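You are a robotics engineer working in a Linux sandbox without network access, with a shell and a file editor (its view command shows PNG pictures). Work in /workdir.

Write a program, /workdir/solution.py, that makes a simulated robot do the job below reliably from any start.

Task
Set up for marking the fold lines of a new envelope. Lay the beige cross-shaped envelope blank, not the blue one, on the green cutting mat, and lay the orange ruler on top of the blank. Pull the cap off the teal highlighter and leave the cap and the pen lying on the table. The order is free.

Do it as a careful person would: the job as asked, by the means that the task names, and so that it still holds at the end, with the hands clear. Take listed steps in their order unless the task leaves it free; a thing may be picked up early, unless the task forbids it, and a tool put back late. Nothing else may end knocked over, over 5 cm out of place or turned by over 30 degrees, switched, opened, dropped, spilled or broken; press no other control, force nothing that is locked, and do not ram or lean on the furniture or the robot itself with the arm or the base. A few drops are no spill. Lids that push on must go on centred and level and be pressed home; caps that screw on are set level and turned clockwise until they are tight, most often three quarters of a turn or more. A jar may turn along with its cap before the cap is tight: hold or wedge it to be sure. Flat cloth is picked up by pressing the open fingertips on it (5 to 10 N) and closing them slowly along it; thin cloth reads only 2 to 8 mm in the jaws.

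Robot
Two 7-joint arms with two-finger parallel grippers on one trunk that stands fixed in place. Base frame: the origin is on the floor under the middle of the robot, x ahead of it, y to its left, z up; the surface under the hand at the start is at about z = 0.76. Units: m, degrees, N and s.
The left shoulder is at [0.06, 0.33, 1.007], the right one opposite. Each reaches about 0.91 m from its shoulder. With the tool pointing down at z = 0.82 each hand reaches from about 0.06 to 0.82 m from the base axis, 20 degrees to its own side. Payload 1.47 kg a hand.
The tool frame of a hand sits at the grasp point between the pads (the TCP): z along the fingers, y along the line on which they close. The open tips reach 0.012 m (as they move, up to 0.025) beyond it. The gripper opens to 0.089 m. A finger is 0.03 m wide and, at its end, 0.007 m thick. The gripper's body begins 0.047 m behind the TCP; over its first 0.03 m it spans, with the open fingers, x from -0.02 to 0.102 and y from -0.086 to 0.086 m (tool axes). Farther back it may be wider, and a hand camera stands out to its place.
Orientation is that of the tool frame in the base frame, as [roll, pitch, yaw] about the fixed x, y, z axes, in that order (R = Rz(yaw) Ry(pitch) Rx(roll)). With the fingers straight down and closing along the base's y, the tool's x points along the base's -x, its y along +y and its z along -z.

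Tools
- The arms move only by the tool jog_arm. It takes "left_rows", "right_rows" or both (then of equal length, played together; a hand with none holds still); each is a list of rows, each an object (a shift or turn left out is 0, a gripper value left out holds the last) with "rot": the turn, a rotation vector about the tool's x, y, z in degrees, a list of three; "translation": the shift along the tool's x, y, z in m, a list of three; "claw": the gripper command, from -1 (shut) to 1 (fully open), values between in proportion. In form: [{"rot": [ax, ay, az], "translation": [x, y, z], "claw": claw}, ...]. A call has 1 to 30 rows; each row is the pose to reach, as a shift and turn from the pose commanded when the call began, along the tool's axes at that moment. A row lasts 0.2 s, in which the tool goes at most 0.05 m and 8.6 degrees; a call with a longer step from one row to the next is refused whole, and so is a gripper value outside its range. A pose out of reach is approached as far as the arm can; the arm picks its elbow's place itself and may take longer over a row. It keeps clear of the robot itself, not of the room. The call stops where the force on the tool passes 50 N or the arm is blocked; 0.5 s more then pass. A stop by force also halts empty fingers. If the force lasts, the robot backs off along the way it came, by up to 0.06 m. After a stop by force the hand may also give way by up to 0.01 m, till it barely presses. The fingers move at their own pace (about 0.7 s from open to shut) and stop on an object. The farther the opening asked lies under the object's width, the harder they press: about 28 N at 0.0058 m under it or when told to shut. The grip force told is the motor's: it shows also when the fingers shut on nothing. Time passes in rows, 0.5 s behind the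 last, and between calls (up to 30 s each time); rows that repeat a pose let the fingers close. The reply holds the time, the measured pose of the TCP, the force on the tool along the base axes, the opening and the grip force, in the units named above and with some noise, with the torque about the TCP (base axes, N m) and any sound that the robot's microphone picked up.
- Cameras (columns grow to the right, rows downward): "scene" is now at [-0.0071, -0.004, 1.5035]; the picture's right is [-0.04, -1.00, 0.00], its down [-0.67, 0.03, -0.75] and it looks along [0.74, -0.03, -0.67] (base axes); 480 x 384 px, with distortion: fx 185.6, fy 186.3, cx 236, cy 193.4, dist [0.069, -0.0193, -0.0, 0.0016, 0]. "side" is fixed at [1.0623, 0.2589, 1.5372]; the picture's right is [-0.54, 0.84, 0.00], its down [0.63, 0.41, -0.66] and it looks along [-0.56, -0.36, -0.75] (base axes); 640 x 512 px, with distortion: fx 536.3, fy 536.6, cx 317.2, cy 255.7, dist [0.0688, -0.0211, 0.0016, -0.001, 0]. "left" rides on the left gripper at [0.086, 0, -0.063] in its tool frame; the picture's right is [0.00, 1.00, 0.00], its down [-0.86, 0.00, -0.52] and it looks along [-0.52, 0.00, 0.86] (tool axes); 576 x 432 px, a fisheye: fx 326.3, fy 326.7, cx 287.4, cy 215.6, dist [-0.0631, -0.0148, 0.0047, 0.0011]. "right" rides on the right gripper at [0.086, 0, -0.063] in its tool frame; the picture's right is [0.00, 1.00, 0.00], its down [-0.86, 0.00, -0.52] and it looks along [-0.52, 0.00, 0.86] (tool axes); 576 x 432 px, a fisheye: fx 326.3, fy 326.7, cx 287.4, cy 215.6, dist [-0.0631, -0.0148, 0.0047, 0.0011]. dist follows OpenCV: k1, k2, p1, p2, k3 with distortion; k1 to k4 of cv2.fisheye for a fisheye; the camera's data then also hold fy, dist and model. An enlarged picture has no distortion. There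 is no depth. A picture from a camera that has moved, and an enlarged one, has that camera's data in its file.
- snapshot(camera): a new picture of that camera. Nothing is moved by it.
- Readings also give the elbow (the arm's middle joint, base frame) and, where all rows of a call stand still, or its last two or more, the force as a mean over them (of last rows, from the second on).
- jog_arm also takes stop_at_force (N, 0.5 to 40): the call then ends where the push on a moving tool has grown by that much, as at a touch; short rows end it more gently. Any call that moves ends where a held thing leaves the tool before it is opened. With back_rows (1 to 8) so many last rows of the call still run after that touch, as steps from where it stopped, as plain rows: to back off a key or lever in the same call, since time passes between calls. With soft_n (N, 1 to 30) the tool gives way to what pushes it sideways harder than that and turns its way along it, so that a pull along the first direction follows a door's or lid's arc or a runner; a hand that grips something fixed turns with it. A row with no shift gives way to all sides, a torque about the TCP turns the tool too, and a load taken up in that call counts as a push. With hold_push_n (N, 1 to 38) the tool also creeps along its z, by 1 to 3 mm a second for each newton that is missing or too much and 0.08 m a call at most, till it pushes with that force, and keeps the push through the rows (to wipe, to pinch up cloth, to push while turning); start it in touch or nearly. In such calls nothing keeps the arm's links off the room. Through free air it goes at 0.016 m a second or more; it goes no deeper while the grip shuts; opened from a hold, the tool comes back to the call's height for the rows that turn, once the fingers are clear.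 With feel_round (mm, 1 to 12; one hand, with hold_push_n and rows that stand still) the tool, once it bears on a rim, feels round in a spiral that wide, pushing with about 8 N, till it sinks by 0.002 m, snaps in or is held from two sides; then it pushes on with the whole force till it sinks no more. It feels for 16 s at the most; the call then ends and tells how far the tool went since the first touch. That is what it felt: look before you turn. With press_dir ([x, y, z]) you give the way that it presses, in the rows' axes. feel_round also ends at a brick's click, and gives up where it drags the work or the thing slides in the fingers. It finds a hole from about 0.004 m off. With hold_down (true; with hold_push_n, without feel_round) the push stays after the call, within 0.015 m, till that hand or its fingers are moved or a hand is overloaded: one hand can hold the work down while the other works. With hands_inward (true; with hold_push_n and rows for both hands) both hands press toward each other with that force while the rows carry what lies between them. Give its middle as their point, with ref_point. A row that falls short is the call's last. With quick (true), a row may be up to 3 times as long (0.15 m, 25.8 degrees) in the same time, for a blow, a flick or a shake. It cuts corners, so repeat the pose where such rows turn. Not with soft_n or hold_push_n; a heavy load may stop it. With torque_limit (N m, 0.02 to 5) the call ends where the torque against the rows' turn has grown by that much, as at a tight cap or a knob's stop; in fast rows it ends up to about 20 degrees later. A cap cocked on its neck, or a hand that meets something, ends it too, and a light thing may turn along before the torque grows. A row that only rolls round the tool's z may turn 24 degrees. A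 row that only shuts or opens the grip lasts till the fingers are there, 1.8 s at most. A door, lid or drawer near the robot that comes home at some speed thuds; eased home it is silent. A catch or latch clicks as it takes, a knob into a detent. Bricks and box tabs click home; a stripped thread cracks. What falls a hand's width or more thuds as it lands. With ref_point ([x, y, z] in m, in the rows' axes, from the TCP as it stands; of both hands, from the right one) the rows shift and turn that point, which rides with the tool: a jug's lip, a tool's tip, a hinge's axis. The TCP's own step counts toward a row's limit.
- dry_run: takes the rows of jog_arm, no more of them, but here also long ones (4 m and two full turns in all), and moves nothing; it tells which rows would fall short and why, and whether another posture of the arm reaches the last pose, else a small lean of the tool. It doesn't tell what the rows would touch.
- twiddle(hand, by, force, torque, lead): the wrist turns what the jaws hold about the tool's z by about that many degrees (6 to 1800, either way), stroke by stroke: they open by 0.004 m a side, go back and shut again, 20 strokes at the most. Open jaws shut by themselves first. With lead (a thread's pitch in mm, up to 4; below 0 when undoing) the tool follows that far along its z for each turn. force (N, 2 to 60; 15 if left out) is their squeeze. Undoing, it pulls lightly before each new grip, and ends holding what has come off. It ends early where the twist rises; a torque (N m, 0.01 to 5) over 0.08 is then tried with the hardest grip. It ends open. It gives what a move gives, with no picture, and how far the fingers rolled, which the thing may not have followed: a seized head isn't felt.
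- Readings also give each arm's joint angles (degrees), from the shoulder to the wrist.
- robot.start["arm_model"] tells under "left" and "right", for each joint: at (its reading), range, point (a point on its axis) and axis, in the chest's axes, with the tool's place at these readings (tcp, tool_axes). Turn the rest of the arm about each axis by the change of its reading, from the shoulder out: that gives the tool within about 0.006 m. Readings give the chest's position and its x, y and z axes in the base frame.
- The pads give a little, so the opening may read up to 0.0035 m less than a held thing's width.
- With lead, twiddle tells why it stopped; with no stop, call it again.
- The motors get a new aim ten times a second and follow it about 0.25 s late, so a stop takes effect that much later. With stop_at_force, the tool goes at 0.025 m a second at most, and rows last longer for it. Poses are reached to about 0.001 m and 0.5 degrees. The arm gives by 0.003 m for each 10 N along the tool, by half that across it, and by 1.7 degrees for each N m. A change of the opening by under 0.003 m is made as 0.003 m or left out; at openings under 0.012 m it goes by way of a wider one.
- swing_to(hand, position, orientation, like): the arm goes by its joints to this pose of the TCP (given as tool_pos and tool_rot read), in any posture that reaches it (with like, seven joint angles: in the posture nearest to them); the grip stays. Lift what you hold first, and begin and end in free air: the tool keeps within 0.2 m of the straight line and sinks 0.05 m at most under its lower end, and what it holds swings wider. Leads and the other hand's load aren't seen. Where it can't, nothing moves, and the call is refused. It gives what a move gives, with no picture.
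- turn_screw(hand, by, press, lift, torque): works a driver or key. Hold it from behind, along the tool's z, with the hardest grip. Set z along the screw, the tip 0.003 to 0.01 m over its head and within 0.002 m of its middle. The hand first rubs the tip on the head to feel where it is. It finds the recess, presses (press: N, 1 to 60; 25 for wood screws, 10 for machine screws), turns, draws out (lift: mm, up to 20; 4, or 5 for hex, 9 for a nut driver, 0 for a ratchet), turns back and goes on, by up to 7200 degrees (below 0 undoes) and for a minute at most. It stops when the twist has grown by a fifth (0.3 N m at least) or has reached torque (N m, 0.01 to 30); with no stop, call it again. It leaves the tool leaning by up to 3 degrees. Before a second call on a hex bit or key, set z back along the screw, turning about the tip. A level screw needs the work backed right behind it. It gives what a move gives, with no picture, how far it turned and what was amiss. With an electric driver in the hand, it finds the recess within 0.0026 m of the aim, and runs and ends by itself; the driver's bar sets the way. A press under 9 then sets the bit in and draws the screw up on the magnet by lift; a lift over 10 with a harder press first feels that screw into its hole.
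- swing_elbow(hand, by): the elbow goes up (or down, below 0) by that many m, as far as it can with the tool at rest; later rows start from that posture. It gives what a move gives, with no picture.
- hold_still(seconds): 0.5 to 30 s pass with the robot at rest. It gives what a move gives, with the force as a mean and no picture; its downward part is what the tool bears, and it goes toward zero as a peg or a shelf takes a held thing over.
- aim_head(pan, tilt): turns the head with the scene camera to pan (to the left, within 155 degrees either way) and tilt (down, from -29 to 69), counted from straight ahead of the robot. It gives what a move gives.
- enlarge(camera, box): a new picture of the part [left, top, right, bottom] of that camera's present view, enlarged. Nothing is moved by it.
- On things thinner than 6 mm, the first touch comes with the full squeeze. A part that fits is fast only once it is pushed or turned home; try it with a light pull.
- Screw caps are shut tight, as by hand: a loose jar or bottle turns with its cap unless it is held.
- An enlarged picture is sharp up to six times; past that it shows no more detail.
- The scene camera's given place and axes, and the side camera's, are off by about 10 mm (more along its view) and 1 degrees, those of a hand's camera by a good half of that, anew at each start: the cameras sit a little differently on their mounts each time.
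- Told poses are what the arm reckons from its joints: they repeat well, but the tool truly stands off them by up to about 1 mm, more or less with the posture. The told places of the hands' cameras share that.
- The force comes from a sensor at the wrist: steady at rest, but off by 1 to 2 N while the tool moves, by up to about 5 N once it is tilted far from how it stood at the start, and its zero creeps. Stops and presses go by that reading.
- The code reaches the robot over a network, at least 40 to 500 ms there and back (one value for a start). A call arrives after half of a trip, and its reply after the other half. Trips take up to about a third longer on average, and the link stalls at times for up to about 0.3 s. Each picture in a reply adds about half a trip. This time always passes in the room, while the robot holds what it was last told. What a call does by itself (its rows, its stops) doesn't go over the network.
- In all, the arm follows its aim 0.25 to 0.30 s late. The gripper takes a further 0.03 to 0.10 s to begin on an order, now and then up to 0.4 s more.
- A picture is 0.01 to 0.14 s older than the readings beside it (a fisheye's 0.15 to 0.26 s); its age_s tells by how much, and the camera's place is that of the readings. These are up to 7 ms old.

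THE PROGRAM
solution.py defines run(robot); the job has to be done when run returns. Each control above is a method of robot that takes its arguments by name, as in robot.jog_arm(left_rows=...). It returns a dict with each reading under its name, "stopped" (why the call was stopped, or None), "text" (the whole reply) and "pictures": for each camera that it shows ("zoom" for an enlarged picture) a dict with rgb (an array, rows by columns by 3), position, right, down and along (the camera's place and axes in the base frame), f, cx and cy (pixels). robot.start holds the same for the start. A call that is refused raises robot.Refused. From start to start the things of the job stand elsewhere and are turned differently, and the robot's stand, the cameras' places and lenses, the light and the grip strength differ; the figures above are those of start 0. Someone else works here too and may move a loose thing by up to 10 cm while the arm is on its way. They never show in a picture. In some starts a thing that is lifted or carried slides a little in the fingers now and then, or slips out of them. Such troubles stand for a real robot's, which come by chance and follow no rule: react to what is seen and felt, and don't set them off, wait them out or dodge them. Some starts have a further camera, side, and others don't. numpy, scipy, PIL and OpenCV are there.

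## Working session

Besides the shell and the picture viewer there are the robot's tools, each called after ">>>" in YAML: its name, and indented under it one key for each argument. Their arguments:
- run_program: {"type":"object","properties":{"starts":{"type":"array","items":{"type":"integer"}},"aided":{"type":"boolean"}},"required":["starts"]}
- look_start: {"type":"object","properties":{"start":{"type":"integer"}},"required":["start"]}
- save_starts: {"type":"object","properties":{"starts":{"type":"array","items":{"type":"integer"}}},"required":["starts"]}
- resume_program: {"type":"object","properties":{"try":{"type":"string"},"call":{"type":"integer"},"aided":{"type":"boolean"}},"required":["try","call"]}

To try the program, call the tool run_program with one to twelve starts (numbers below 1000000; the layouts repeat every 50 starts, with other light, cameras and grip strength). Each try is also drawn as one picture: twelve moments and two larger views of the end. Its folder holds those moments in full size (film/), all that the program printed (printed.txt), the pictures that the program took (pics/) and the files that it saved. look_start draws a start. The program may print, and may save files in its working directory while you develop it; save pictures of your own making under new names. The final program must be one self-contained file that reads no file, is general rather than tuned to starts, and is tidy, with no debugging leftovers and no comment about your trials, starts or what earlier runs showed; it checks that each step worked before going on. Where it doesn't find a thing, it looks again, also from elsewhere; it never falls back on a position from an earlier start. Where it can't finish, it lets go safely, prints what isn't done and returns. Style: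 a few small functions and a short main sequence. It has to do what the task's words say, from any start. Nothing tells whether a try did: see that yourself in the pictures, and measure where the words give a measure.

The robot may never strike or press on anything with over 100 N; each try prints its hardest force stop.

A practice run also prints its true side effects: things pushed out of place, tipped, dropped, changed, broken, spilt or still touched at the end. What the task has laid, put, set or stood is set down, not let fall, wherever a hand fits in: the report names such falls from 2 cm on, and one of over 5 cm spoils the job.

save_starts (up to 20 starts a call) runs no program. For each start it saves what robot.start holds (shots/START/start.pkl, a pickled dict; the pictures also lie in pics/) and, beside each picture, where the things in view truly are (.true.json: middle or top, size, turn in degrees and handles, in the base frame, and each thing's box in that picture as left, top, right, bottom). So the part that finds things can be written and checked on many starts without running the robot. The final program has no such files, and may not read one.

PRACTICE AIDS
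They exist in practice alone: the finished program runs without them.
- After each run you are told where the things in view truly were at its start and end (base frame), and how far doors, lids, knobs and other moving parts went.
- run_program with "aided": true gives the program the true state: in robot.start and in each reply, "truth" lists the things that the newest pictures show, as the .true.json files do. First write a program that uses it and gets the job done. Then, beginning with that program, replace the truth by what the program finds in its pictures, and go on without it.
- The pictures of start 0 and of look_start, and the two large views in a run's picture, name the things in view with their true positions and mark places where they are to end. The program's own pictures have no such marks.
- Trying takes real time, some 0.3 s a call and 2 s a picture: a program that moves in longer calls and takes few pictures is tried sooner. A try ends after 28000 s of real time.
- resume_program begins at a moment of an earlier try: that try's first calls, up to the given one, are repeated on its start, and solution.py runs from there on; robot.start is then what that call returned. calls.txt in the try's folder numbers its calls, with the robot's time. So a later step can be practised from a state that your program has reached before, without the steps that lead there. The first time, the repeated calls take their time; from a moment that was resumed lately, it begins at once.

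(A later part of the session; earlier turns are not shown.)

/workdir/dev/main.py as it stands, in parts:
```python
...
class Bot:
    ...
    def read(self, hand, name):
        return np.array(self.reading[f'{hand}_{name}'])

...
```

```bash
cd /workdir; sed -n 420,630p dev/main.py
```

```text
def carried(place, blank, centre, yaw):
    """Where a place on the blank comes to lie when the blank has this centre and yaw."""
    offset = place - blank.centre
    return centre + norm(offset) * heading(bearing(offset) + yaw - blank.yaw)


def climb_mat(bot, hand, blank, mat, outward):
    """Slide the blank up to the mat, bow it so that its flap clears the edge, and push it on."""
    yaw = nearest(blank.yaw + 90, outward)
    place = panel(blank) + 0.02 * heading(yaw)
    yaw = wrist_yaw(hand, place, yaw)
    outward = nearest(outward, yaw)
    bot.go(hand, place, HIGH, yaw, -30, gap=0.08)
    centre = mat.centre + bot.locate([hand], mat)
    bot.confirm(hand, blank, bot.land(blank, {hand: Pose(place, None, yaw, 0, 0.08)}))
    centre += ((mat.width + blank.width) / 2 + 0.02) * heading(outward) - 0.03 * heading(mat.yaw)
    start = carried(place, blank, centre, blank.yaw + outward - yaw)
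    bot.press(hand, 4, start, None, outward, step=0.01, turn=3)
    bot.press(hand, 8, wait=1)
    bot.press(hand, 8, gap=0.076, wait=1)
    bot.press(hand, 8, start - 0.05 * heading(outward), step=0.01)
    bot.press(hand, 4, gap=0.08, wait=1)
    bot.robot.aim_head(pan=0, tilt=52)
    if area(bot.head_view().colours['blank'] & inside(mat, -0.005)) < 3e-4:
        bot.press(hand, 4, start, step=0.01)
        raise Setback('the blank caught on the edge of the mat')
    bot.press(hand, 4, start - 0.115 * heading(outward), step=0.008)


def centre_blank(bot, hand, blank, mat, outward):
    """Draw the blank to the mat's middle by the side flap that lies farther on the mat."""
    yaw = nearest(blank.yaw + 90, outward)
    place = panel(blank) - 0.07 * heading(yaw)
    yaw = wrist_yaw(hand, place, yaw)
    turn = nearest(mat.yaw - blank.yaw, 0)
    shift = bot.land(blank, {hand: Pose(place, None, yaw, 0, 0.044)})
    bot.confirm(hand, blank, shift)
    bot.press(hand, 3, carried(place, blank, mat.centre, blank.yaw + turn) + shift, None, yaw + turn, step=0.01, turn=3)


def lay_blank(bot, scene, attempt):
    blank, mat = scene.blank, scene.mat
    check(blank and mat, 'the blank or the mat was not found')
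    hand = 'left' if blank.centre[1] > mat.centre[1] - 0.06 else 'right'
    outward = nearest(mat.yaw + 90, bearing(blank.centre - mat.centre))
    flap = panel(blank) - 0.07 * heading(nearest(blank.yaw + 90, outward))
    on_mat = clearance(~inside(mat))([flap]) > 0.025
    (centre_blank if on_mat else climb_mat)(bot, hand, blank, mat, outward)


# ---------------------------------------------------------------- the ruler

def ruler_done(scene):
    """The ruler's middle is near the blank's, and most of its length lies on the blank."""
    ruler, blank = scene.ruler, scene.blank
    if not (ruler and blank):
        return False
    return norm(ruler.centre - blank.centre) < 0.04 and area(ruler.mask & blank.mask) > 0.55 * area(ruler.mask)


def at_mat(ruler, blank):
    """Whether the ruler reaches up to the laid blank and its mat, and so might slide under them."""
    return (inside(ruler) & inside(blank, 0.03)).any()


def crowding(room, pose):
    """How far the fingers, camera, links, body or wrist of a leaning hand would be short of room."""
    sin, cos = np.sin(np.radians(-pose.lean)), np.cos(np.radians(-pose.lean))
    parts = [(0, 0.01), (0.06 * sin - 0.07 * cos, 0), (0.065 * sin, 0.045), (0.12 * sin, 0.03)]
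    parts += [(back, 0.015) for back in np.linspace(0.12 * sin, TALLEST * sin / cos, 5)]
    rim = np.vstack([parts, np.multiply(parts, (1, -1))]) @ [heading(pose.yaw), heading(pose.yaw + 90)]
    return max(0.065 - room(pose.place + rim), 0)


def plan_ruler(scene):
    """The best way to the ruler that is in reach and off the clutter: (way, hand, Pose).

    The ways: carry it by its middle, drag it nearer by an end, or rake it nearer from its far edge.
    """
    ruler, floor_room, hand_room, options = scene.ruler, clearance(scene.clutter), clearance(scene.tall), []
    for hand, turn, offset in product(SIDES, (0, 90, 180, 270), np.arange(-9, 10) * 0.015):
        way = 'rake' if turn % 180 else 'carry' if abs(offset) < 0.04 else 'drag'
        yaw = ruler.yaw + turn
        place = ruler.centre + offset * heading(ruler.yaw) - 0.025 * (way == 'rake') * heading(yaw)
        facing = abs(nearest(yaw - bearing(SHOULDERS[hand] - place), 0, 360))
        for rank, lean in enumerate(LEANS[way]):
            pose = Pose(place, None, wrist_yaw(hand, place, yaw), lean, 0.066)
            reach = norm(behind(pose, WRIST) - SHOULDERS[hand])
            if 0.25 < reach < REACH + 0.025 and facing < 125:
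                cost = (20 * crowding(hand_room, pose) + 5 * max(0.055 - floor_room([place]), 0)
                        + (3 if reach > REACH else 0.1) * reach
                        + abs(offset) + 0.02 * rank + {'carry': 0, 'drag': 0.05, 'rake': 0.15}[way])
                options.append((cost, way, hand, pose))
    return min(options, key=lambda option: option[0])[1:] if options else (None, None, None)


def needed_pull(scene, direction):
    """The shift in a direction, short of the mat, after which the ruler can be carried by its middle."""
    for distance in np.arange(0.02, 0.13, 0.02):
        moved = scene.ruler._replace(centre=scene.ruler.centre + distance * heading(direction))
        if at_mat(moved, scene.blank):
            return distance * heading(direction)
        if plan_ruler(scene._replace(ruler=moved))[0] == 'carry':
            break
    return (distance + 0.02) * heading(direction)


def pinch_ruler(bot, hand, on_paper):
    """Take the ruler by its thin edges. The grip must be light, or the pads ride up its bevels."""
    for gap in np.linspace(0.066, 0.0315, 9 if on_paper else 5)[1:]:
        bot.press(hand, 3, gap=gap, wait=2, may_stop=True)
        if on_paper:
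            bot.lift(hand, 0.005)
            bot.touch(hand)
    for force, gap in [(12, 0.027), (12, 0.027), (7, 0.0273), (12, 0.0267)] * 2:
        bot.press(hand, force, gap=0.0315, wait=3, may_stop=True)
        bot.press(hand, force, gap=gap, wait=1, may_stop=True)
        if bot.grips(hand):
            bot.lift(hand, 0.012, step=0.005, may_stop=True)
            if bot.grips(hand):
                return
            bot.go(hand, gap=0.035)
            bot.touch(hand)
    raise Setback('the fingers found no hold on the ruler')


def carry_ruler(bot, hand, scene, offset, shift):
    """Bring the ruler, held at an offset from its middle, low over the blank and in line with it."""
    ruler, blank = scene.ruler, scene.blank
    if at_mat(ruler, blank) and norm(ruler.centre - blank.centre) > blank.width / 2:
        bot.go(hand, bot.place(hand) + 0.03 * heading(bearing(ruler.centre - blank.centre)), step=0.008)
    yaw = nearest(blank.yaw, 180 * SIDES[hand])
    goal = blank.centre + offset * heading(yaw)
    off_pen = 0.04 * heading(bearing(blank.centre - scene.pen[0].centre)) if scene.pen else 0
    bot.lift(hand, 0.015, step=0.005)
    bot.go(hand, goal + shift + off_pen, step=0.02)
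    check(bot.grips(hand), 'the ruler slipped out')
    bot.go(hand, goal + shift, None, yaw, turn=4)
    bot.go(hand, goal + bot.locate([hand], blank), step=0.01)


def lay_ruler(bot, scene, attempt):
    ruler, blank = scene.ruler, scene.blank
    check(ruler and blank, 'the ruler or the blank was not found')
    way, hand, pose = plan_ruler(scene)
    check(way, 'the ruler is out of reach')
    shift = bot.land(ruler, {hand: pose})
    if way == 'rake':
        return bot.press(hand, 3.5, bot.place(hand) + 0.02 * heading(pose.yaw) + needed_pull(scene, pose.yaw), step=0.012)
    bot.confirm(hand, ruler, shift)
    pinch_ruler(bot, hand, clearance(blank.mask)([pose.place]) < 0.045)
    if way == 'carry':
        carry_ruler(bot, hand, scene, (pose.place - ruler.centre) @ heading(pose.yaw), shift)
    else:
        bot.go(hand, bot.place(hand) + needed_pull(scene, bearing(blank.centre - ruler.centre)), step=0.015)
    check(bot.grips(hand), 'the ruler slipped out')
    bot.touch(hand)


# ---------------------------------------------------------------- the highlighter

def cap_done(scene):
    return bool(scene.pen) and len(scene.pen) > 1


def pull_cap(bot, scene, attempt):
    """Grip the highlighter at both ends where it lies and draw one hand away along the desk."""
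    check(scene.pen, 'the highlighter was not found')
    pen = scene.pen[0]
    yaw = nearest(pen.yaw, 90)
    depth = (0.011, 0.018, 0.004)[attempt % 3]
    outward = {hand: side * heading(yaw) for hand, side in SIDES.items()}
    places = {hand: pen.centre + (pen.length / 2 - depth) * outward[hand] for hand in SIDES}
    bot.land(pen, {hand: Pose(places[hand], None, wrist_yaw(hand, places[hand], bearing(-outward[hand])), 20, 0.062)
                   for hand in SIDES})
    bot.move({hand: Pose(height=bot.height(hand) + 0.004) for hand in SIDES})
    bot.move({hand: Pose(gap=0.0) for hand in SIDES})
    check(all(map(bot.grips, SIDES)), 'a hand missed the highlighter')
    room = clearance(scene.clutter | (inside(scene.mat) if scene.mat else False))
    puller = max(SIDES, key=lambda hand: room([places[hand] + 0.07 * outward[hand]]))
    bot.go(puller, bot.place(puller) + 0.065 * outward[puller], step=0.003)
    check(all(map(bot.grips, SIDES)), 'the highlighter slipped out')


# ---------------------------------------------------------------- the job

STEPS = {'laying the blank on the mat': (blank_done, lay_blank),
         'laying the ruler on the blank': (ruler_done, lay_ruler),
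         'pulling the cap off the highlighter': (cap_done, pull_cap)}


def run(robot):
    bot, attempts = Bot(robot), Counter()
    while True:
        scene = survey(bot)
        undone = [name for name, (done, _) in STEPS.items() if not done(scene)]
        name = next((name for name in undone if attempts[name] < ATTEMPTS), None)
        if name is None:
            print('Not done: ' + '; '.join(undone) if undone else 'All done.')
            return
        try:
            STEPS[name][1](bot, scene, attempts[name])
        except Setback as reason:
            print(f'Setback while {name}: {reason}')
        attempts[name] += 1
```

```bash
cd /workdir; cp dev/main.py dev/main_v5.py; cp dev/main.py solution.py; python -c "import ast;ast.parse(open('solution.py').read())"; grep -n "truth\|open(" solution.py
```

```text
(no output)
```

>>> run_program:
  starts: [40,41,42,43,44]

```text
start 40: the program ran to its end; ended at 131 s after 79 calls; force stops 0; side effects: none; picture: runs/041_start40/film.png
truly, at the start (base frame, m): envelope blank middle [0.404, 0.267, 0.761], its own corners [[0.275, 0.338, 0.76], [0.257, 0.254, 0.76], [0.542, 0.2, 0.765], [0.557, 0.272, 0.765]], 100% lying open; green mat top [0.4, 0.001, 0.762], turned 0.0 degrees; ruler middle [0.693, -0.167, 0.761], turned 31.0 degrees; highlighter middle [0.37, -0.23, 0.768], turned -89.0 degrees; glue nozzle middle [0.683, -0.34, 0.935], turned to 0.0 degrees (shut 0.0, open 180.0); highlighter cap middle [0.369, -0.183, 0.769], turned 91.0 degrees; glue bottle middle [0.683, -0.34, 0.842], turned -90.0 degrees; cutting mat middle [0.4, 0.0, 0.761], turned 0.0 degrees; finished envelope middle [0.567, -0.441, 0.761], its own corners [[0.455, -0.406, 0.76], [0.461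, -0.492, 0.76], [0.544, -0.48, 0.761], [0.539, -0.406, 0.761]], 52% lying open; long thin paper wedge middle [0.647, 0.169, 0.76], its own corners [[0.603, 0.192, 0.76], [0.599, 0.179, 0.76], [0.694, 0.151, 0.76], [0.693, 0.155, 0.76]], 100% lying open; long wide paper wedge middle [0.66, 0.176, 0.76], its own corners [[0.616, 0.208, 0.761], [0.603, 0.194, 0.76], [0.71, 0.151, 0.761], [0.616, 0.208, 0.761]], 100% lying open; right table drawer middle [0.387, -0.37, 0.664], slid to 0.0 (shut 0.0, open 0.31); paper scrap middle [0.679, 0.192, 0.76], its own corners [[0.672, 0.196, 0.76], [0.664, 0.187, 0.76], [0.69, 0.193, 0.76], [0.69, 0.193, 0.76]], 100% lying open; paper strip middle [0.681, 0.184, 0.76], its own corners [[0.653, 0.184, 0.76], [0.653, 0.184, 0.76], [0.704, 0.184, 0.76], [0.688, 0.191, 0.76]], 100% lying open; paper strip middle [0.686, 0.216, 0.76], its own corners [[0.666, 0.233, 0.76], [0.693, 0.192, 0.76], [0.708, 0.201, 0.76], [0.677, 0.239, 0.76]], 100% lying open; paper scrap middle [0.708, 0.172, 0.76], its own corners [[0.697, 0.174, 0.76], [0.703, 0.166, 0.76], [0.703, 0.166, 0.76], [0.716, 0.174, 0.76]], 100% lying open
truly, at the end (base frame, m): envelope blank middle [0.398, -0.004, 0.763], its own corners [[0.256, 0.038, 0.763], [0.256, -0.048, 0.763], [0.547, -0.04, 0.763], [0.546, 0.033, 0.763]], 100% lying open; green mat top [0.4, 0.001, 0.762], turned 0.0 degrees; ruler middle [0.407, -0.007, 0.764], turned 0.0 degrees; highlighter middle [0.366, -0.295, 0.768], turned -89.0 degrees; finished envelope middle [0.567, -0.441, 0.761], its own corners [[0.455, -0.406, 0.76], [0.461, -0.492, 0.76], [0.544, -0.48, 0.761], [0.539, -0.406, 0.761]], 52% lying open; invitation card middle [0.57, -0.59, 0.76], its own corners [[0.523, -0.536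, 0.76], [0.513, -0.633, 0.76], [0.616, -0.644, 0.76], [0.627, -0.547, 0.76]], 100% lying open; letter middle [0.61, 0.5, 0.76], its own corners [[0.501, 0.543, 0.76], [0.51, 0.438, 0.76], [0.719, 0.457, 0.76], [0.71, 0.561, 0.76]], 100% lying open; glue nozzle middle [0.683, -0.34, 0.935], turned to 0.0 degrees (shut 0.0, open 180.0); left table drawer middle [0.387, 0.37, 0.664], slid to 0.0 (shut 0.0, open 0.31); right table drawer middle [0.387, -0.37, 0.664], slid to 0.0 (shut 0.0, open 0.31); highlighter cap middle [0.364, -0.201, 0.769], turned 92.0 degrees; blank paper label middle [0.58, -0.7, 0.76], its own corners [[0.547, -0.712, 0.76], [0.606, -0.723, 0.76], [0.612, -0.688, 0.76], [0.553, -0.678, 0.76]], 100% lying open; glue bottle middle [0.683, -0.34, 0.842], turned -90.0 degrees
truly, parts that move: glue nozzle turns from 0 (shut) to 180 (open) degrees: 0 at the start, 0 to 0 on the way, 0 at the end; right table drawer slides from 0 (shut) to 310 (open) mm: 0 at the start, 0 to 0 on the way, 0 at the end; left table drawer slides from 0 (shut) to 310 (open) mm: 0 at the start, 0 to 0 on the way, 0 at the end; ink pad lid turns from 0 (shut) to 125 (open) degrees: -0 at the start, -0 to -0 on the way, -0 at the end
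All done.

start 41: the program ran to its end; ended at 135 s after 82 calls; force stops 0; side effects: none; picture: runs/041_start41/film.png
truly, at the start (base frame, m): envelope blank middle [0.404, 0.367, 0.761], its own corners [[0.275, 0.438, 0.76], [0.257, 0.354, 0.76], [0.542, 0.3, 0.765], [0.557, 0.372, 0.765]], 100% lying open; green mat top [0.4, 0.101, 0.762], turned 0.0 degrees; ruler middle [0.649, 0.0, 0.761], turned 41.0 degrees; highlighter middle [0.37, -0.13, 0.768], turned -89.0 degrees; highlighter cap middle [0.369, -0.083, 0.769], turned 91.0 degrees; cutting mat middle [0.4, 0.1, 0.761], turned 0.0 degrees; glue nozzle middle [0.683, -0.24, 0.935], turned to 0.0 degrees (shut 0.0, open 180.0); glue bottle middle [0.683, -0.24, 0.842], turned -90.0 degrees; finished envelope middle [0.567, -0.341, 0.761], its own corners [[0.455, -0.306, 0.76], [0.461, -0.392, 0.76], [0.544, -0.38, 0.761], [0.539, -0.306, 0.761]], 52% lying open; long thin paper wedge middle [0.647, 0.269, 0.76], its own corners [[0.603, 0.292, 0.76], [0.599, 0.279, 0.76], [0.694, 0.251, 0.76], [0.693, 0.255, 0.76]], 100% lying open; long wide paper wedge middle [0.66, 0.276, 0.76], its own corners [[0.616, 0.308, 0.761], [0.603, 0.294, 0.76], [0.71, 0.251, 0.761], [0.616, 0.308, 0.761]], 100% lying open; right table drawer middle [0.387, -0.27, 0.664], slid to 0.0 (shut 0.0, open 0.31); paper scrap middle [0.681, 0.272, 0.76], its own corners [[0.675, 0.276, 0.76], [0.675, 0.276, 0.76], [0.683, 0.267, 0.76], [0.683, 0.278, 0.76]], 100% lying open; paper scrap middle [0.679, 0.292, 0.76], its own corners [[0.672, 0.296, 0.76], [0.664, 0.287, 0.76], [0.69, 0.293, 0.76], [0.69, 0.293, 0.76]], 100% lying open; paper strip middle [0.681, 0.284, 0.76], its own corners [[0.653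, 0.284, 0.76], [0.653, 0.284, 0.76], [0.704, 0.284, 0.76], [0.688, 0.291, 0.76]], 100% lying open; paper scrap middle [0.708, 0.272, 0.76], its own corners [[0.697, 0.274, 0.76], [0.703, 0.266, 0.76], [0.703, 0.266, 0.76], [0.716, 0.274, 0.76]], 100% lying open
truly, at the end (base frame, m): envelope blank middle [0.394, 0.097, 0.763], its own corners [[0.252, 0.141, 0.763], [0.252, 0.055, 0.763], [0.542, 0.059, 0.763], [0.543, 0.133, 0.763]], 100% lying open; green mat top [0.4, 0.101, 0.762], turned 0.0 degrees; ruler middle [0.4, 0.095, 0.764], turned 0.0 degrees; highlighter middle [0.37, -0.196, 0.768], turned -90.0 degrees; invitation card middle [0.57, -0.49, 0.76], its own corners [[0.523, -0.436, 0.76], [0.513, -0.533, 0.76], [0.616, -0.544, 0.76], [0.627, -0.447, 0.76]], 100% lying open; blank paper label middle [0.58, -0.6, 0.76], its own corners [[0.547, -0.612, 0.76], [0.606, -0.623, 0.76], [0.612, -0.588, 0.76], [0.553, -0.578, 0.76]], 100% lying open; finished envelope middle [0.567, -0.341, 0.761], its own corners [[0.455, -0.306, 0.76], [0.461, -0.392, 0.76], [0.544, -0.38, 0.761], [0.539, -0.306, 0.761]], 52% lying open; letter middle [0.61, 0.6, 0.76], its own corners [[0.501, 0.643, 0.76], [0.51, 0.538, 0.76], [0.719, 0.557, 0.76], [0.71, 0.661, 0.76]], 100% lying open; right table drawer middle [0.387, -0.27, 0.664], slid to 0.0 (shut 0.0, open 0.31); glue nozzle middle [0.683, -0.24, 0.935], turned to 0.0 degrees (shut 0.0, open 180.0); long wide paper wedge middle [0.66, 0.276, 0.76], its own corners [[0.616, 0.308, 0.761], [0.603, 0.294, 0.76], [0.71, 0.251, 0.761], [0.616, 0.308, 0.761]], 100% lying open; long thin paper wedge middle [0.647, 0.269, 0.76], its own corners [[0.603, 0.292, 0.76], [0.599, 0.279, 0.76], [0.694, 0.251, 0.76], [0.693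, 0.255, 0.76]], 100% lying open; paper strip middle [0.686, 0.316, 0.76], its own corners [[0.666, 0.333, 0.76], [0.693, 0.292, 0.76], [0.708, 0.301, 0.76], [0.677, 0.339, 0.76]], 100% lying open; paper scrap middle [0.679, 0.292, 0.76], its own corners [[0.672, 0.296, 0.76], [0.664, 0.287, 0.76], [0.69, 0.293, 0.76], [0.69, 0.293, 0.76]], 100% lying open; chrysanthemum spray middle [0.666, 0.376, 0.782], turned -90.0 degrees; glue bottle middle [0.683, -0.24, 0.842], turned -90.0 degrees
truly, parts that move: glue nozzle turns from 0 (shut) to 180 (open) degrees: 0 at the start, 0 to 0 on the way, 0 at the end; right table drawer slides from 0 (shut) to 310 (open) mm: 0 at the start, 0 to 0 on the way, 0 at the end; left table drawer slides from 0 (shut) to 310 (open) mm: 0 at the start, 0 to 0 on the way, 0 at the end
All done.

start 42: the program ran to its end; ended at 152 s after 91 calls; force stops 0; side effects: none; picture: runs/041_start42/film.png
truly, at the start (base frame, m): envelope blank middle [0.454, 0.367, 0.761], its own corners [[0.325, 0.438, 0.76], [0.307, 0.354, 0.76], [0.592, 0.3, 0.765], [0.607, 0.372, 0.765]], 100% lying open; green mat top [0.45, 0.101, 0.762], turned 0.0 degrees; ruler middle [0.778, 0.056, 0.761], turned 86.0 degrees; highlighter middle [0.42, -0.13, 0.768], turned -89.0 degrees; glue nozzle middle [0.733, -0.24, 0.935], turned to 0.0 degrees (shut 0.0, open 180.0); glue bottle middle [0.733, -0.24, 0.842], turned -90.0 degrees; cutting mat middle [0.45, 0.1, 0.761], turned 0.0 degrees; finished envelope middle [0.617, -0.341, 0.761], its own corners [[0.505, -0.306, 0.76], [0.511, -0.392, 0.76], [0.594, -0.38, 0.761], [0.589, -0.306, 0.761]], 52% lying open; bone folder middle [0.825, -0.275, 0.763], turned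 -8.0 degrees; long thin paper wedge middle [0.697, 0.269, 0.76], its own corners [[0.653, 0.292, 0.76], [0.649, 0.279, 0.76], [0.744, 0.251, 0.76], [0.743, 0.255, 0.76]], 100% lying open; long wide paper wedge middle [0.71, 0.276, 0.76], its own corners [[0.666, 0.308, 0.761], [0.653, 0.294, 0.76], [0.76, 0.251, 0.761], [0.666, 0.308, 0.761]], 100% lying open; highlighter cap middle [0.419, -0.083, 0.769], turned 91.0 degrees; pencil middle [0.84, -0.332, 0.764], turned -4.0 degrees; paper scrap middle [0.729, 0.292, 0.76], its own corners [[0.722, 0.296, 0.76], [0.714, 0.287, 0.76], [0.74, 0.293, 0.76], [0.74, 0.293, 0.76]], 100% lying open; paper strip middle [0.731, 0.284, 0.76], its own corners [[0.703, 0.284, 0.76], [0.703, 0.284, 0.76], [0.754, 0.284, 0.76], [0.738, 0.291, 0.76]], 100% lying open; paper strip middle [0.736, 0.316, 0.76], its own corners [[0.716, 0.333, 0.76], [0.743, 0.292, 0.76], [0.758, 0.301, 0.76], [0.727, 0.339, 0.76]], 100% lying open
truly, at the end (base frame, m): envelope blank middle [0.442, 0.094, 0.763], its own corners [[0.3, 0.137, 0.763], [0.3, 0.051, 0.763], [0.59, 0.057, 0.763], [0.59, 0.13, 0.763]], 100% lying open; green mat top [0.45, 0.101, 0.762], turned 0.0 degrees; ruler middle [0.438, 0.097, 0.764], turned 2.0 degrees; highlighter middle [0.418, -0.194, 0.768], turned -92.0 degrees; left table drawer middle [0.437, 0.47, 0.664], slid to 0.0 (shut 0.0, open 0.31); invitation card middle [0.62, -0.49, 0.76], its own corners [[0.573, -0.436, 0.76], [0.563, -0.533, 0.76], [0.666, -0.544, 0.76], [0.677, -0.447, 0.76]], 100% lying open; finished envelope middle [0.617, -0.341, 0.761], its own corners [[0.505, -0.306, 0.76], [0.511, -0.392, 0.76], [0.594, -0.38, 0.761], [0.589, -0.306, 0.761]], 52% lying open; blank paper label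 middle [0.63, -0.6, 0.76], its own corners [[0.597, -0.612, 0.76], [0.656, -0.623, 0.76], [0.662, -0.588, 0.76], [0.603, -0.578, 0.76]], 100% lying open; letter middle [0.66, 0.6, 0.76], its own corners [[0.551, 0.643, 0.76], [0.56, 0.538, 0.76], [0.769, 0.557, 0.76], [0.76, 0.661, 0.76]], 100% lying open; right table drawer middle [0.437, -0.27, 0.664], slid to 0.0 (shut 0.0, open 0.31); glue nozzle middle [0.733, -0.24, 0.935], turned to 0.0 degrees (shut 0.0, open 180.0)
truly, parts that move: glue nozzle turns from 0 (shut) to 180 (open) degrees: 0 at the start, 0 to 0 on the way, 0 at the end; left table drawer slides from 0 (shut) to 310 (open) mm: 0 at the start, 0 to 0 on the way, 0 at the end; right table drawer slides from 0 (shut) to 310 (open) mm: 0 at the start, 0 to 0 on the way, 0 at the end
All done.

start 43: the program ran to its end; ended at 134 s after 79 calls; force stops 0; side effects: none; picture: runs/041_start43/film.png
truly, at the start (base frame, m): envelope blank middle [0.404, 0.367, 0.761], its own corners [[0.275, 0.438, 0.76], [0.257, 0.354, 0.76], [0.542, 0.3, 0.765], [0.557, 0.372, 0.765]], 100% lying open; green mat top [0.4, 0.101, 0.762], turned 0.0 degrees; ruler middle [0.642, -0.091, 0.761], turned 168.0 degrees; highlighter middle [0.37, -0.13, 0.768], turned -89.0 degrees; glue nozzle middle [0.683, -0.24, 0.935], turned to 0.0 degrees (shut 0.0, open 180.0); cutting mat middle [0.4, 0.1, 0.761], turned 0.0 degrees; highlighter cap middle [0.369, -0.083, 0.769], turned 91.0 degrees; finished envelope middle [0.567, -0.341, 0.761], its own corners [[0.455, -0.306, 0.76], [0.461, -0.392, 0.76], [0.544, -0.38, 0.761], [0.539, -0.306, 0.761]], 52% lying open; glue bottle middle [0.683, -0.24, 0.842], turned -90.0 degrees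; long thin paper wedge middle [0.647, 0.269, 0.76], its own corners [[0.603, 0.292, 0.76], [0.599, 0.279, 0.76], [0.694, 0.251, 0.76], [0.693, 0.255, 0.76]], 100% lying open; long wide paper wedge middle [0.66, 0.276, 0.76], its own corners [[0.616, 0.308, 0.761], [0.603, 0.294, 0.76], [0.71, 0.251, 0.761], [0.616, 0.308, 0.761]], 100% lying open; right table drawer middle [0.387, -0.27, 0.664], slid to 0.0 (shut 0.0, open 0.31); paper scrap middle [0.679, 0.292, 0.76], its own corners [[0.672, 0.296, 0.76], [0.664, 0.287, 0.76], [0.69, 0.293, 0.76], [0.69, 0.293, 0.76]], 100% lying open; paper strip middle [0.681, 0.284, 0.76], its own corners [[0.653, 0.284, 0.76], [0.653, 0.284, 0.76], [0.704, 0.284, 0.76], [0.688, 0.291, 0.76]], 100% lying open; paper strip middle [0.686, 0.316, 0.76], its own corners [[0.666, 0.333, 0.76], [0.693, 0.292, 0.76], [0.708, 0.301, 0.76], [0.677, 0.339, 0.76]], 100% lying open; paper scrap middle [0.708, 0.272, 0.76], its own corners [[0.697, 0.274, 0.76], [0.703, 0.266, 0.76], [0.703, 0.266, 0.76], [0.716, 0.274, 0.76]], 100% lying open
truly, at the end (base frame, m): envelope blank middle [0.393, 0.101, 0.763], its own corners [[0.253, 0.148, 0.763], [0.25, 0.062, 0.763], [0.541, 0.06, 0.763], [0.543, 0.134, 0.763]], 100% lying open; green mat top [0.4, 0.101, 0.762], turned 0.0 degrees; ruler middle [0.411, 0.097, 0.764], turned 178.0 degrees; highlighter middle [0.369, -0.196, 0.768], turned -90.0 degrees; invitation card middle [0.57, -0.49, 0.76], its own corners [[0.523, -0.436, 0.76], [0.513, -0.533, 0.76], [0.616, -0.544, 0.76], [0.627, -0.447, 0.76]], 100% lying open; blank paper label middle [0.58, -0.6, 0.76], its own corners [[0.547, -0.612, 0.76], [0.606, -0.623, 0.76], [0.612, -0.588, 0.76], [0.553, -0.578, 0.76]], 100%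 lying open; finished envelope middle [0.567, -0.341, 0.761], its own corners [[0.455, -0.306, 0.76], [0.461, -0.392, 0.76], [0.544, -0.38, 0.761], [0.539, -0.306, 0.761]], 52% lying open; letter middle [0.61, 0.6, 0.76], its own corners [[0.501, 0.643, 0.76], [0.51, 0.538, 0.76], [0.719, 0.557, 0.76], [0.71, 0.661, 0.76]], 100% lying open; right table drawer middle [0.387, -0.27, 0.664], slid to 0.0 (shut 0.0, open 0.31); glue nozzle middle [0.683, -0.24, 0.935], turned to 0.0 degrees (shut 0.0, open 180.0); long wide paper wedge middle [0.66, 0.276, 0.76], its own corners [[0.616, 0.308, 0.761], [0.603, 0.294, 0.76], [0.71, 0.251, 0.761], [0.616, 0.308, 0.761]], 100% lying open; long thin paper wedge middle [0.647, 0.269, 0.76], its own corners [[0.603, 0.292, 0.76], [0.599, 0.279, 0.76], [0.694, 0.251, 0.76], [0.693, 0.255, 0.76]], 100% lying open; paper strip middle [0.686, 0.316, 0.76], its own corners [[0.666, 0.333, 0.76], [0.693, 0.292, 0.76], [0.708, 0.301, 0.76], [0.677, 0.339, 0.76]], 100% lying open; paper scrap middle [0.679, 0.292, 0.76], its own corners [[0.672, 0.296, 0.76], [0.664, 0.287, 0.76], [0.69, 0.293, 0.76], [0.69, 0.293, 0.76]], 100% lying open; chrysanthemum spray middle [0.666, 0.376, 0.782], turned -90.0 degrees; paper strip middle [0.681, 0.284, 0.76], its own corners [[0.653, 0.284, 0.76], [0.653, 0.284, 0.76], [0.704, 0.284, 0.76], [0.688, 0.291, 0.76]], 100% lying open
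truly, parts that move: glue nozzle turns from 0 (shut) to 180 (open) degrees: 0 at the start, 0 to 0 on the way, 0 at the end; right table drawer slides from 0 (shut) to 310 (open) mm: 0 at the start, 0 to 0 on the way, 0 at the end; left table drawer slides from 0 (shut) to 310 (open) mm: 0 at the start, 0 to 0 on the way, 0 at the end
All done.

start 44: the program ran to its end; ended at 147 s after 84 calls; force stops 0; side effects: none; picture: runs/041_start44/film.png
truly, at the start (base frame, m): envelope blank middle [0.504, 0.267, 0.761], its own corners [[0.375, 0.338, 0.76], [0.357, 0.254, 0.76], [0.642, 0.2, 0.765], [0.657, 0.272, 0.765]], 100% lying open; green mat top [0.5, 0.0, 0.762], turned 0.0 degrees; ruler middle [0.826, -0.16, 0.761], turned 152.0 degrees; highlighter middle [0.47, -0.23, 0.768], turned -89.0 degrees; glue nozzle middle [0.783, -0.34, 0.935], turned to 0.0 degrees (shut 0.0, open 180.0); highlighter cap middle [0.469, -0.183, 0.769], turned 91.0 degrees; finished envelope middle [0.667, -0.441, 0.761], its own corners [[0.555, -0.406, 0.76], [0.561, -0.492, 0.76], [0.644, -0.48, 0.761], [0.639, -0.406, 0.761]], 52% lying open; glue bottle middle [0.783, -0.34, 0.842], turned -90.0 degrees; cutting mat middle [0.5, 0.0, 0.761], turned 0.0 degrees; right table drawer middle [0.487, -0.37, 0.664], slid to 0.0 (shut 0.0, open 0.31); invitation card middle [0.67, -0.59, 0.76], its own corners [[0.623, -0.536, 0.76], [0.613, -0.633, 0.76], [0.716, -0.644, 0.76], [0.727, -0.547, 0.76]], 100% lying open; bone folder middle [0.875, -0.375, 0.763], turned -8.0 degrees; long thin paper wedge middle [0.747, 0.169, 0.76], its own corners [[0.703, 0.192, 0.76], [0.699, 0.179, 0.76], [0.794, 0.151, 0.76], [0.793, 0.155, 0.76]], 100%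 lying open; long wide paper wedge middle [0.76, 0.176, 0.76], its own corners [[0.716, 0.208, 0.761], [0.703, 0.194, 0.76], [0.81, 0.151, 0.761], [0.716, 0.208, 0.761]], 100% lying open; pencil middle [0.89, -0.432, 0.764], turned -4.0 degrees; paper scrap middle [0.779, 0.192, 0.76], its own corners [[0.772, 0.196, 0.76], [0.764, 0.187, 0.76], [0.79, 0.193, 0.76], [0.79, 0.193, 0.76]], 100% lying open
truly, at the end (base frame, m): envelope blank middle [0.494, -0.001, 0.763], its own corners [[0.352, 0.042, 0.763], [0.352, -0.044, 0.763], [0.643, -0.037, 0.763], [0.643, 0.037, 0.763]], 100% lying open; green mat top [0.5, 0.0, 0.762], turned 0.0 degrees; ruler middle [0.505, -0.003, 0.764], turned -179.0 degrees; highlighter middle [0.468, -0.295, 0.768], turned -91.0 degrees; right table drawer middle [0.487, -0.37, 0.664], slid to 0.0 (shut 0.0, open 0.31); left table drawer middle [0.487, 0.37, 0.664], slid to 0.0 (shut 0.0, open 0.31); finished envelope middle [0.667, -0.441, 0.761], its own corners [[0.555, -0.406, 0.76], [0.561, -0.492, 0.76], [0.644, -0.48, 0.761], [0.639, -0.406, 0.761]], 52% lying open; highlighter cap middle [0.469, -0.183, 0.769], turned 90.0 degrees; invitation card middle [0.67, -0.59, 0.76], its own corners [[0.623, -0.536, 0.76], [0.613, -0.633, 0.76], [0.716, -0.644, 0.76], [0.727, -0.547, 0.76]], 100% lying open; letter middle [0.71, 0.5, 0.76], its own corners [[0.601, 0.543, 0.76], [0.61, 0.438, 0.76], [0.819, 0.457, 0.76], [0.81, 0.561, 0.76]], 100% lying open
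truly, parts that move: glue nozzle turns from 0 (shut) to 180 (open) degrees: 0 at the start, 0 to 0 on the way, 0 at the end; right table drawer slides from 0 (shut) to 310 (open) mm: 0 at the start, 0 to 0 on the way, 0 at the end; left table drawer slides from 0 (shut) to 310 (open) mm: 0 at the start, 0 to 0 on the way, 0 at the end; ink pad lid turns from 0 (shut) to 125 (open) degrees: -0 at the start, -0 to -0 on the way, -0 at the end
All done.
```

View /workdir/runs/041_start40/film.png

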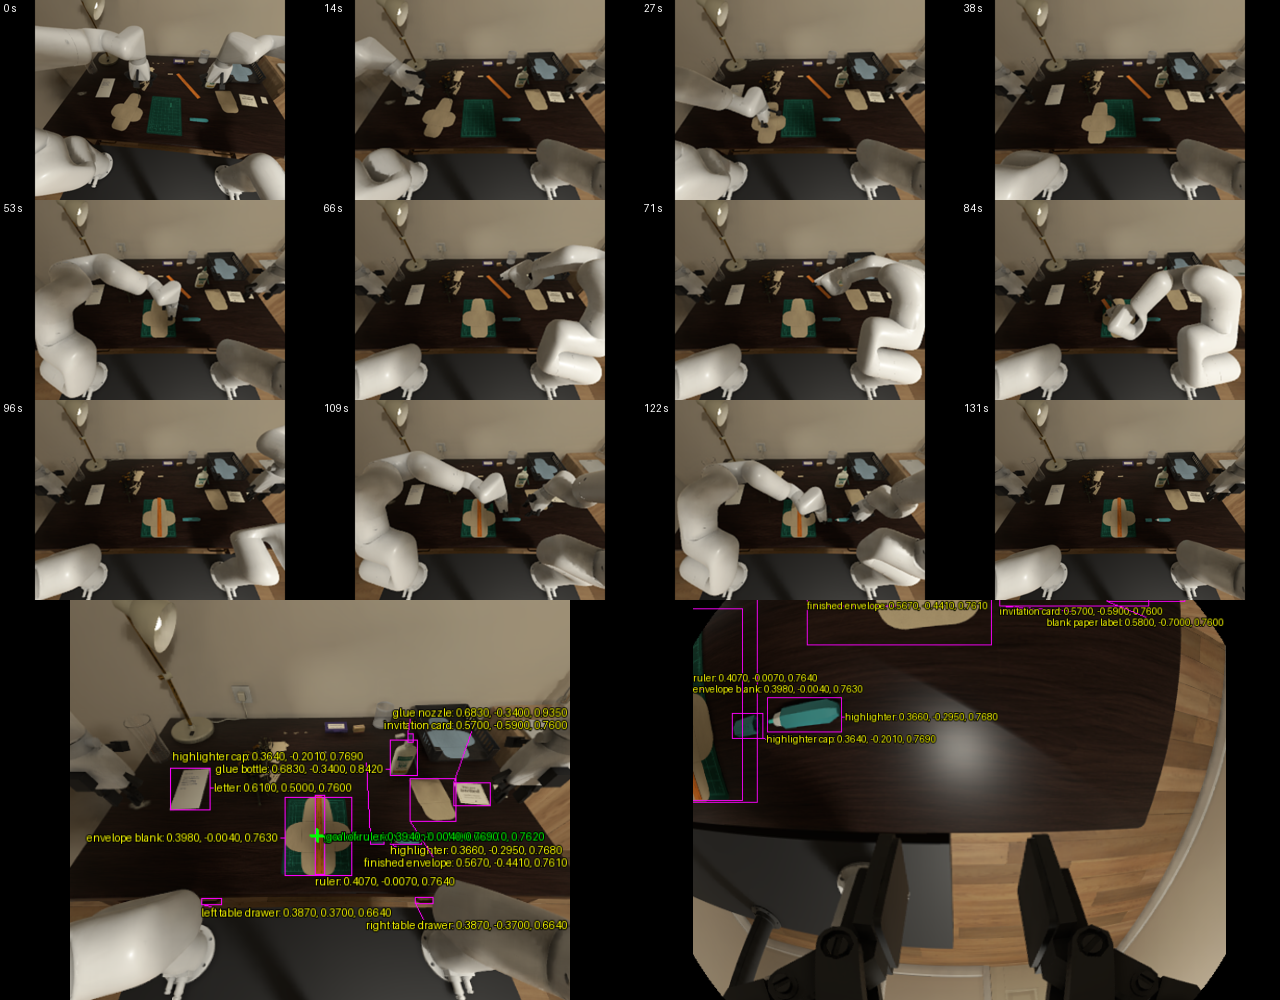

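```bash
cd /workdir; ls runs/041_start40 runs/041_start40/pics runs/041_start40/film; cat dev/mont.py; tail -25 runs/041_start40/calls.txt | cut -c1-220
```

```text
runs/041_start40:
calls.txt
film
film.png
pics
printed.txt
solution.py

runs/041_start40/film:
00_0s.png
01_14s.png
02_27s.png
03_38s.png
04_53s.png
05_66s.png
06_71s.png
07_84s.png
08_96s.png
09_109s.png
10_122s.png
11_131s.png

runs/041_start40/pics:
000_left.json
000_left.png
000_right.json
000_right.png
000_scene.json
000_scene.png
000_side.json
000_side.png
006_zoom.json
006_zoom.png
009_left.json
009_left.png
012_left.json
012_left.png
016_left.json
016_left.png
024_zoom.json
024_zoom.png
033_zoom.json
033_zoom.png
037_left.json
037_left.png
040_left.json
040_left.png
048_zoom.json
048_zoom.png
052_right.json
052_right.png
055_right.json
055_right.png
069_right.json
069_right.png
080_zoom.json
080_zoom.png
084_left.json
084_left.png
085_right.json
085_right.png
099_zoom.json
099_zoom.png
import sys
from PIL import Image, ImageDraw
# usage: mont.py cols width crop|- files...
cols=int(sys.argv[1]); w=int(sys.argv[2]); crop=sys.argv[3]; fs=sys.argv[4:]
ims=[]
for f in fs:
    m=Image.open(f).convert('RGB')
    if crop!='-': m=m.crop(tuple(int(v) for v in crop.split(',')))
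    m=m.resize((w,int(m.height*w/m.width)),Image.LANCZOS)
    ImageDraw.Draw(m).text((3,3),'/'.join(f.split('/')[-3::2]),fill=(255,255,0))
    ims.append(m)
h=max(m.height for m in ims)
W=Image.new('RGB',(w*cols,h*((len(ims)+cols-1)//cols)))
for i,m in enumerate(ims): W.paste(m,(w*(i%cols),h*(i//cols)))
W.save('/workdir/dev/m.png')
55 86.6 s jog_arm
56 86.7 s snapshot
57 87.9 s jog_arm
58 89.6 s jog_arm
59 90.4 s jog_arm
60 92.7 s jog_arm
61 96.5 s jog_arm
62 101.0 s swing_to
63 102.2 s aim_head
64 102.2 s enlarge
65 107.2 s jog_arm
66 109.5 s jog_arm
67 109.5 s snapshot
68 109.8 s snapshot
69 111.3 s jog_arm
70 113.2 s jog_arm
71 115.2 s jog_arm
72 116.0 s jog_arm
73 117.4 s jog_arm
74 122.5 s jog_arm
75 123.3 s jog_arm
76 125.5 s jog_arm
77 129.6 s jog_arm
78 130.7 s aim_head
79 130.8 s enlarge
```

```bash
cd /workdir; fs=""; for s in 40 41 42 43 44; do fs="$fs $(ls runs/041_start$s/pics/*_zoom.png | tail -1)"; cat runs/041_start$s/printed.txt; done; python dev/mont.py 2 800 - $fs; python -c "
from PIL import Image
print(Image.open('runs/041_start40/pics/099_zoom.png').size)"
```

```text
All done.
All done.
All done.
All done.
All done.
(480, 384)
```

View /workdir/dev/m.png

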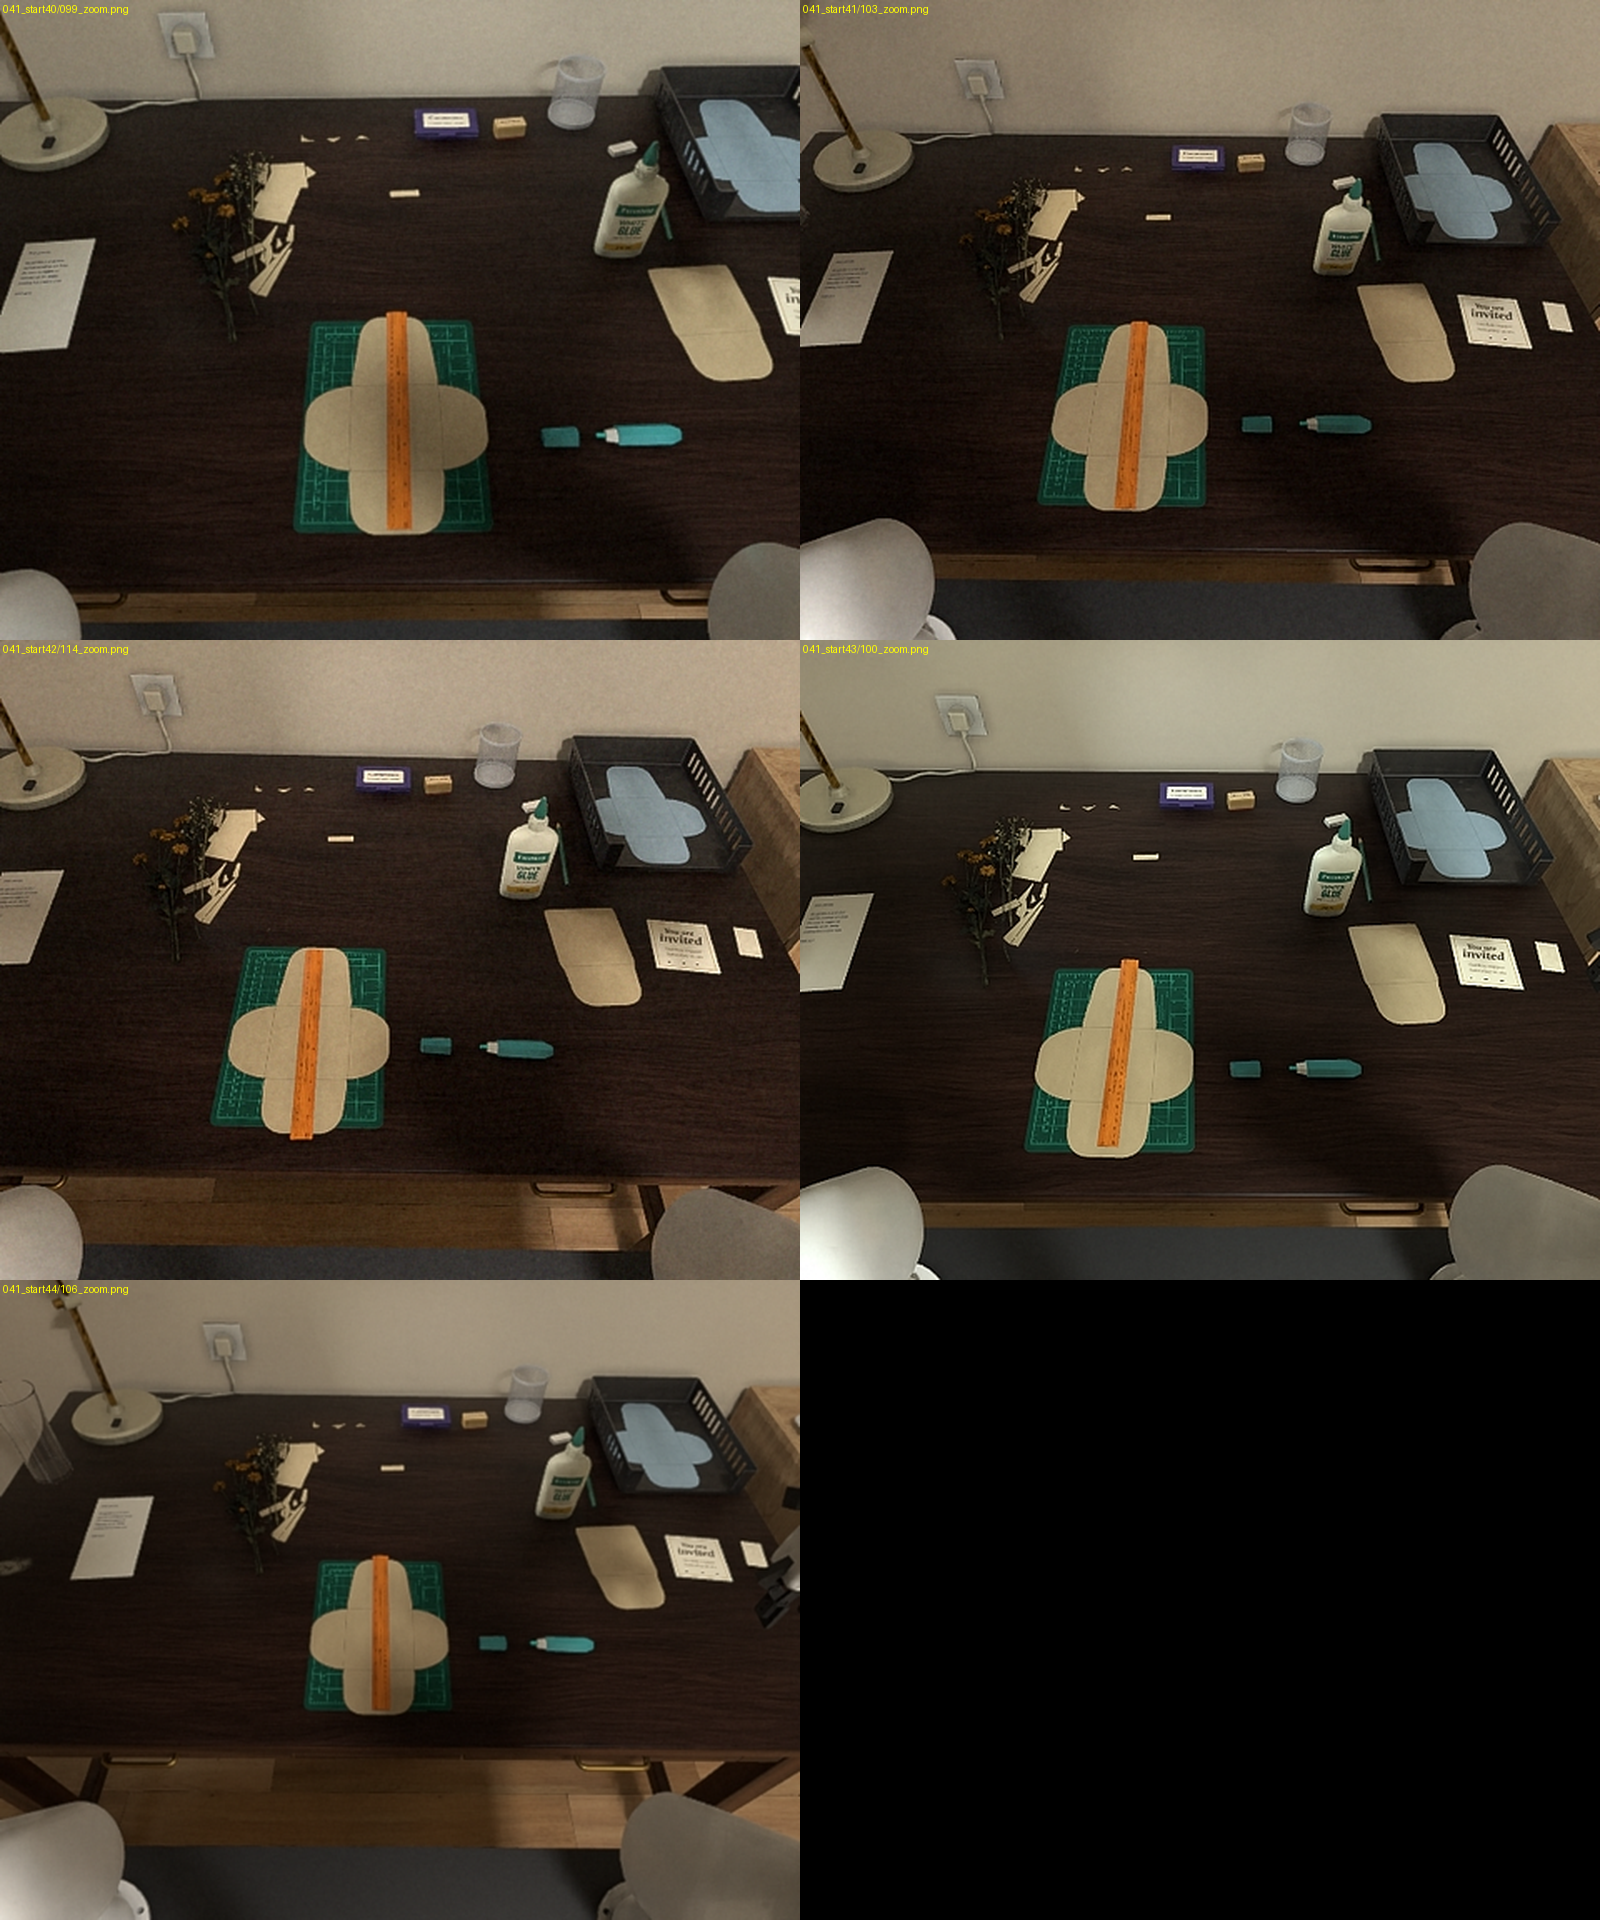

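```bash
cd /workdir; python -c "
from PIL import Image
print(Image.open('runs/041_start40/film/10_122s.png').size)"; python dev/mont.py 2 800 180,170,400,290 runs/041_start40/film/08_96s.png runs/041_start40/film/09_109s.png runs/041_start40/film/10_122s.png runs/041_start40/film/11_131s.png; cp dev/m.png dev/m2.png; python dev/mont.py 2 700 - runs/041_start40/pics/084_left.png runs/041_start40/pics/085_right.png
```

```text
(640, 400)
```

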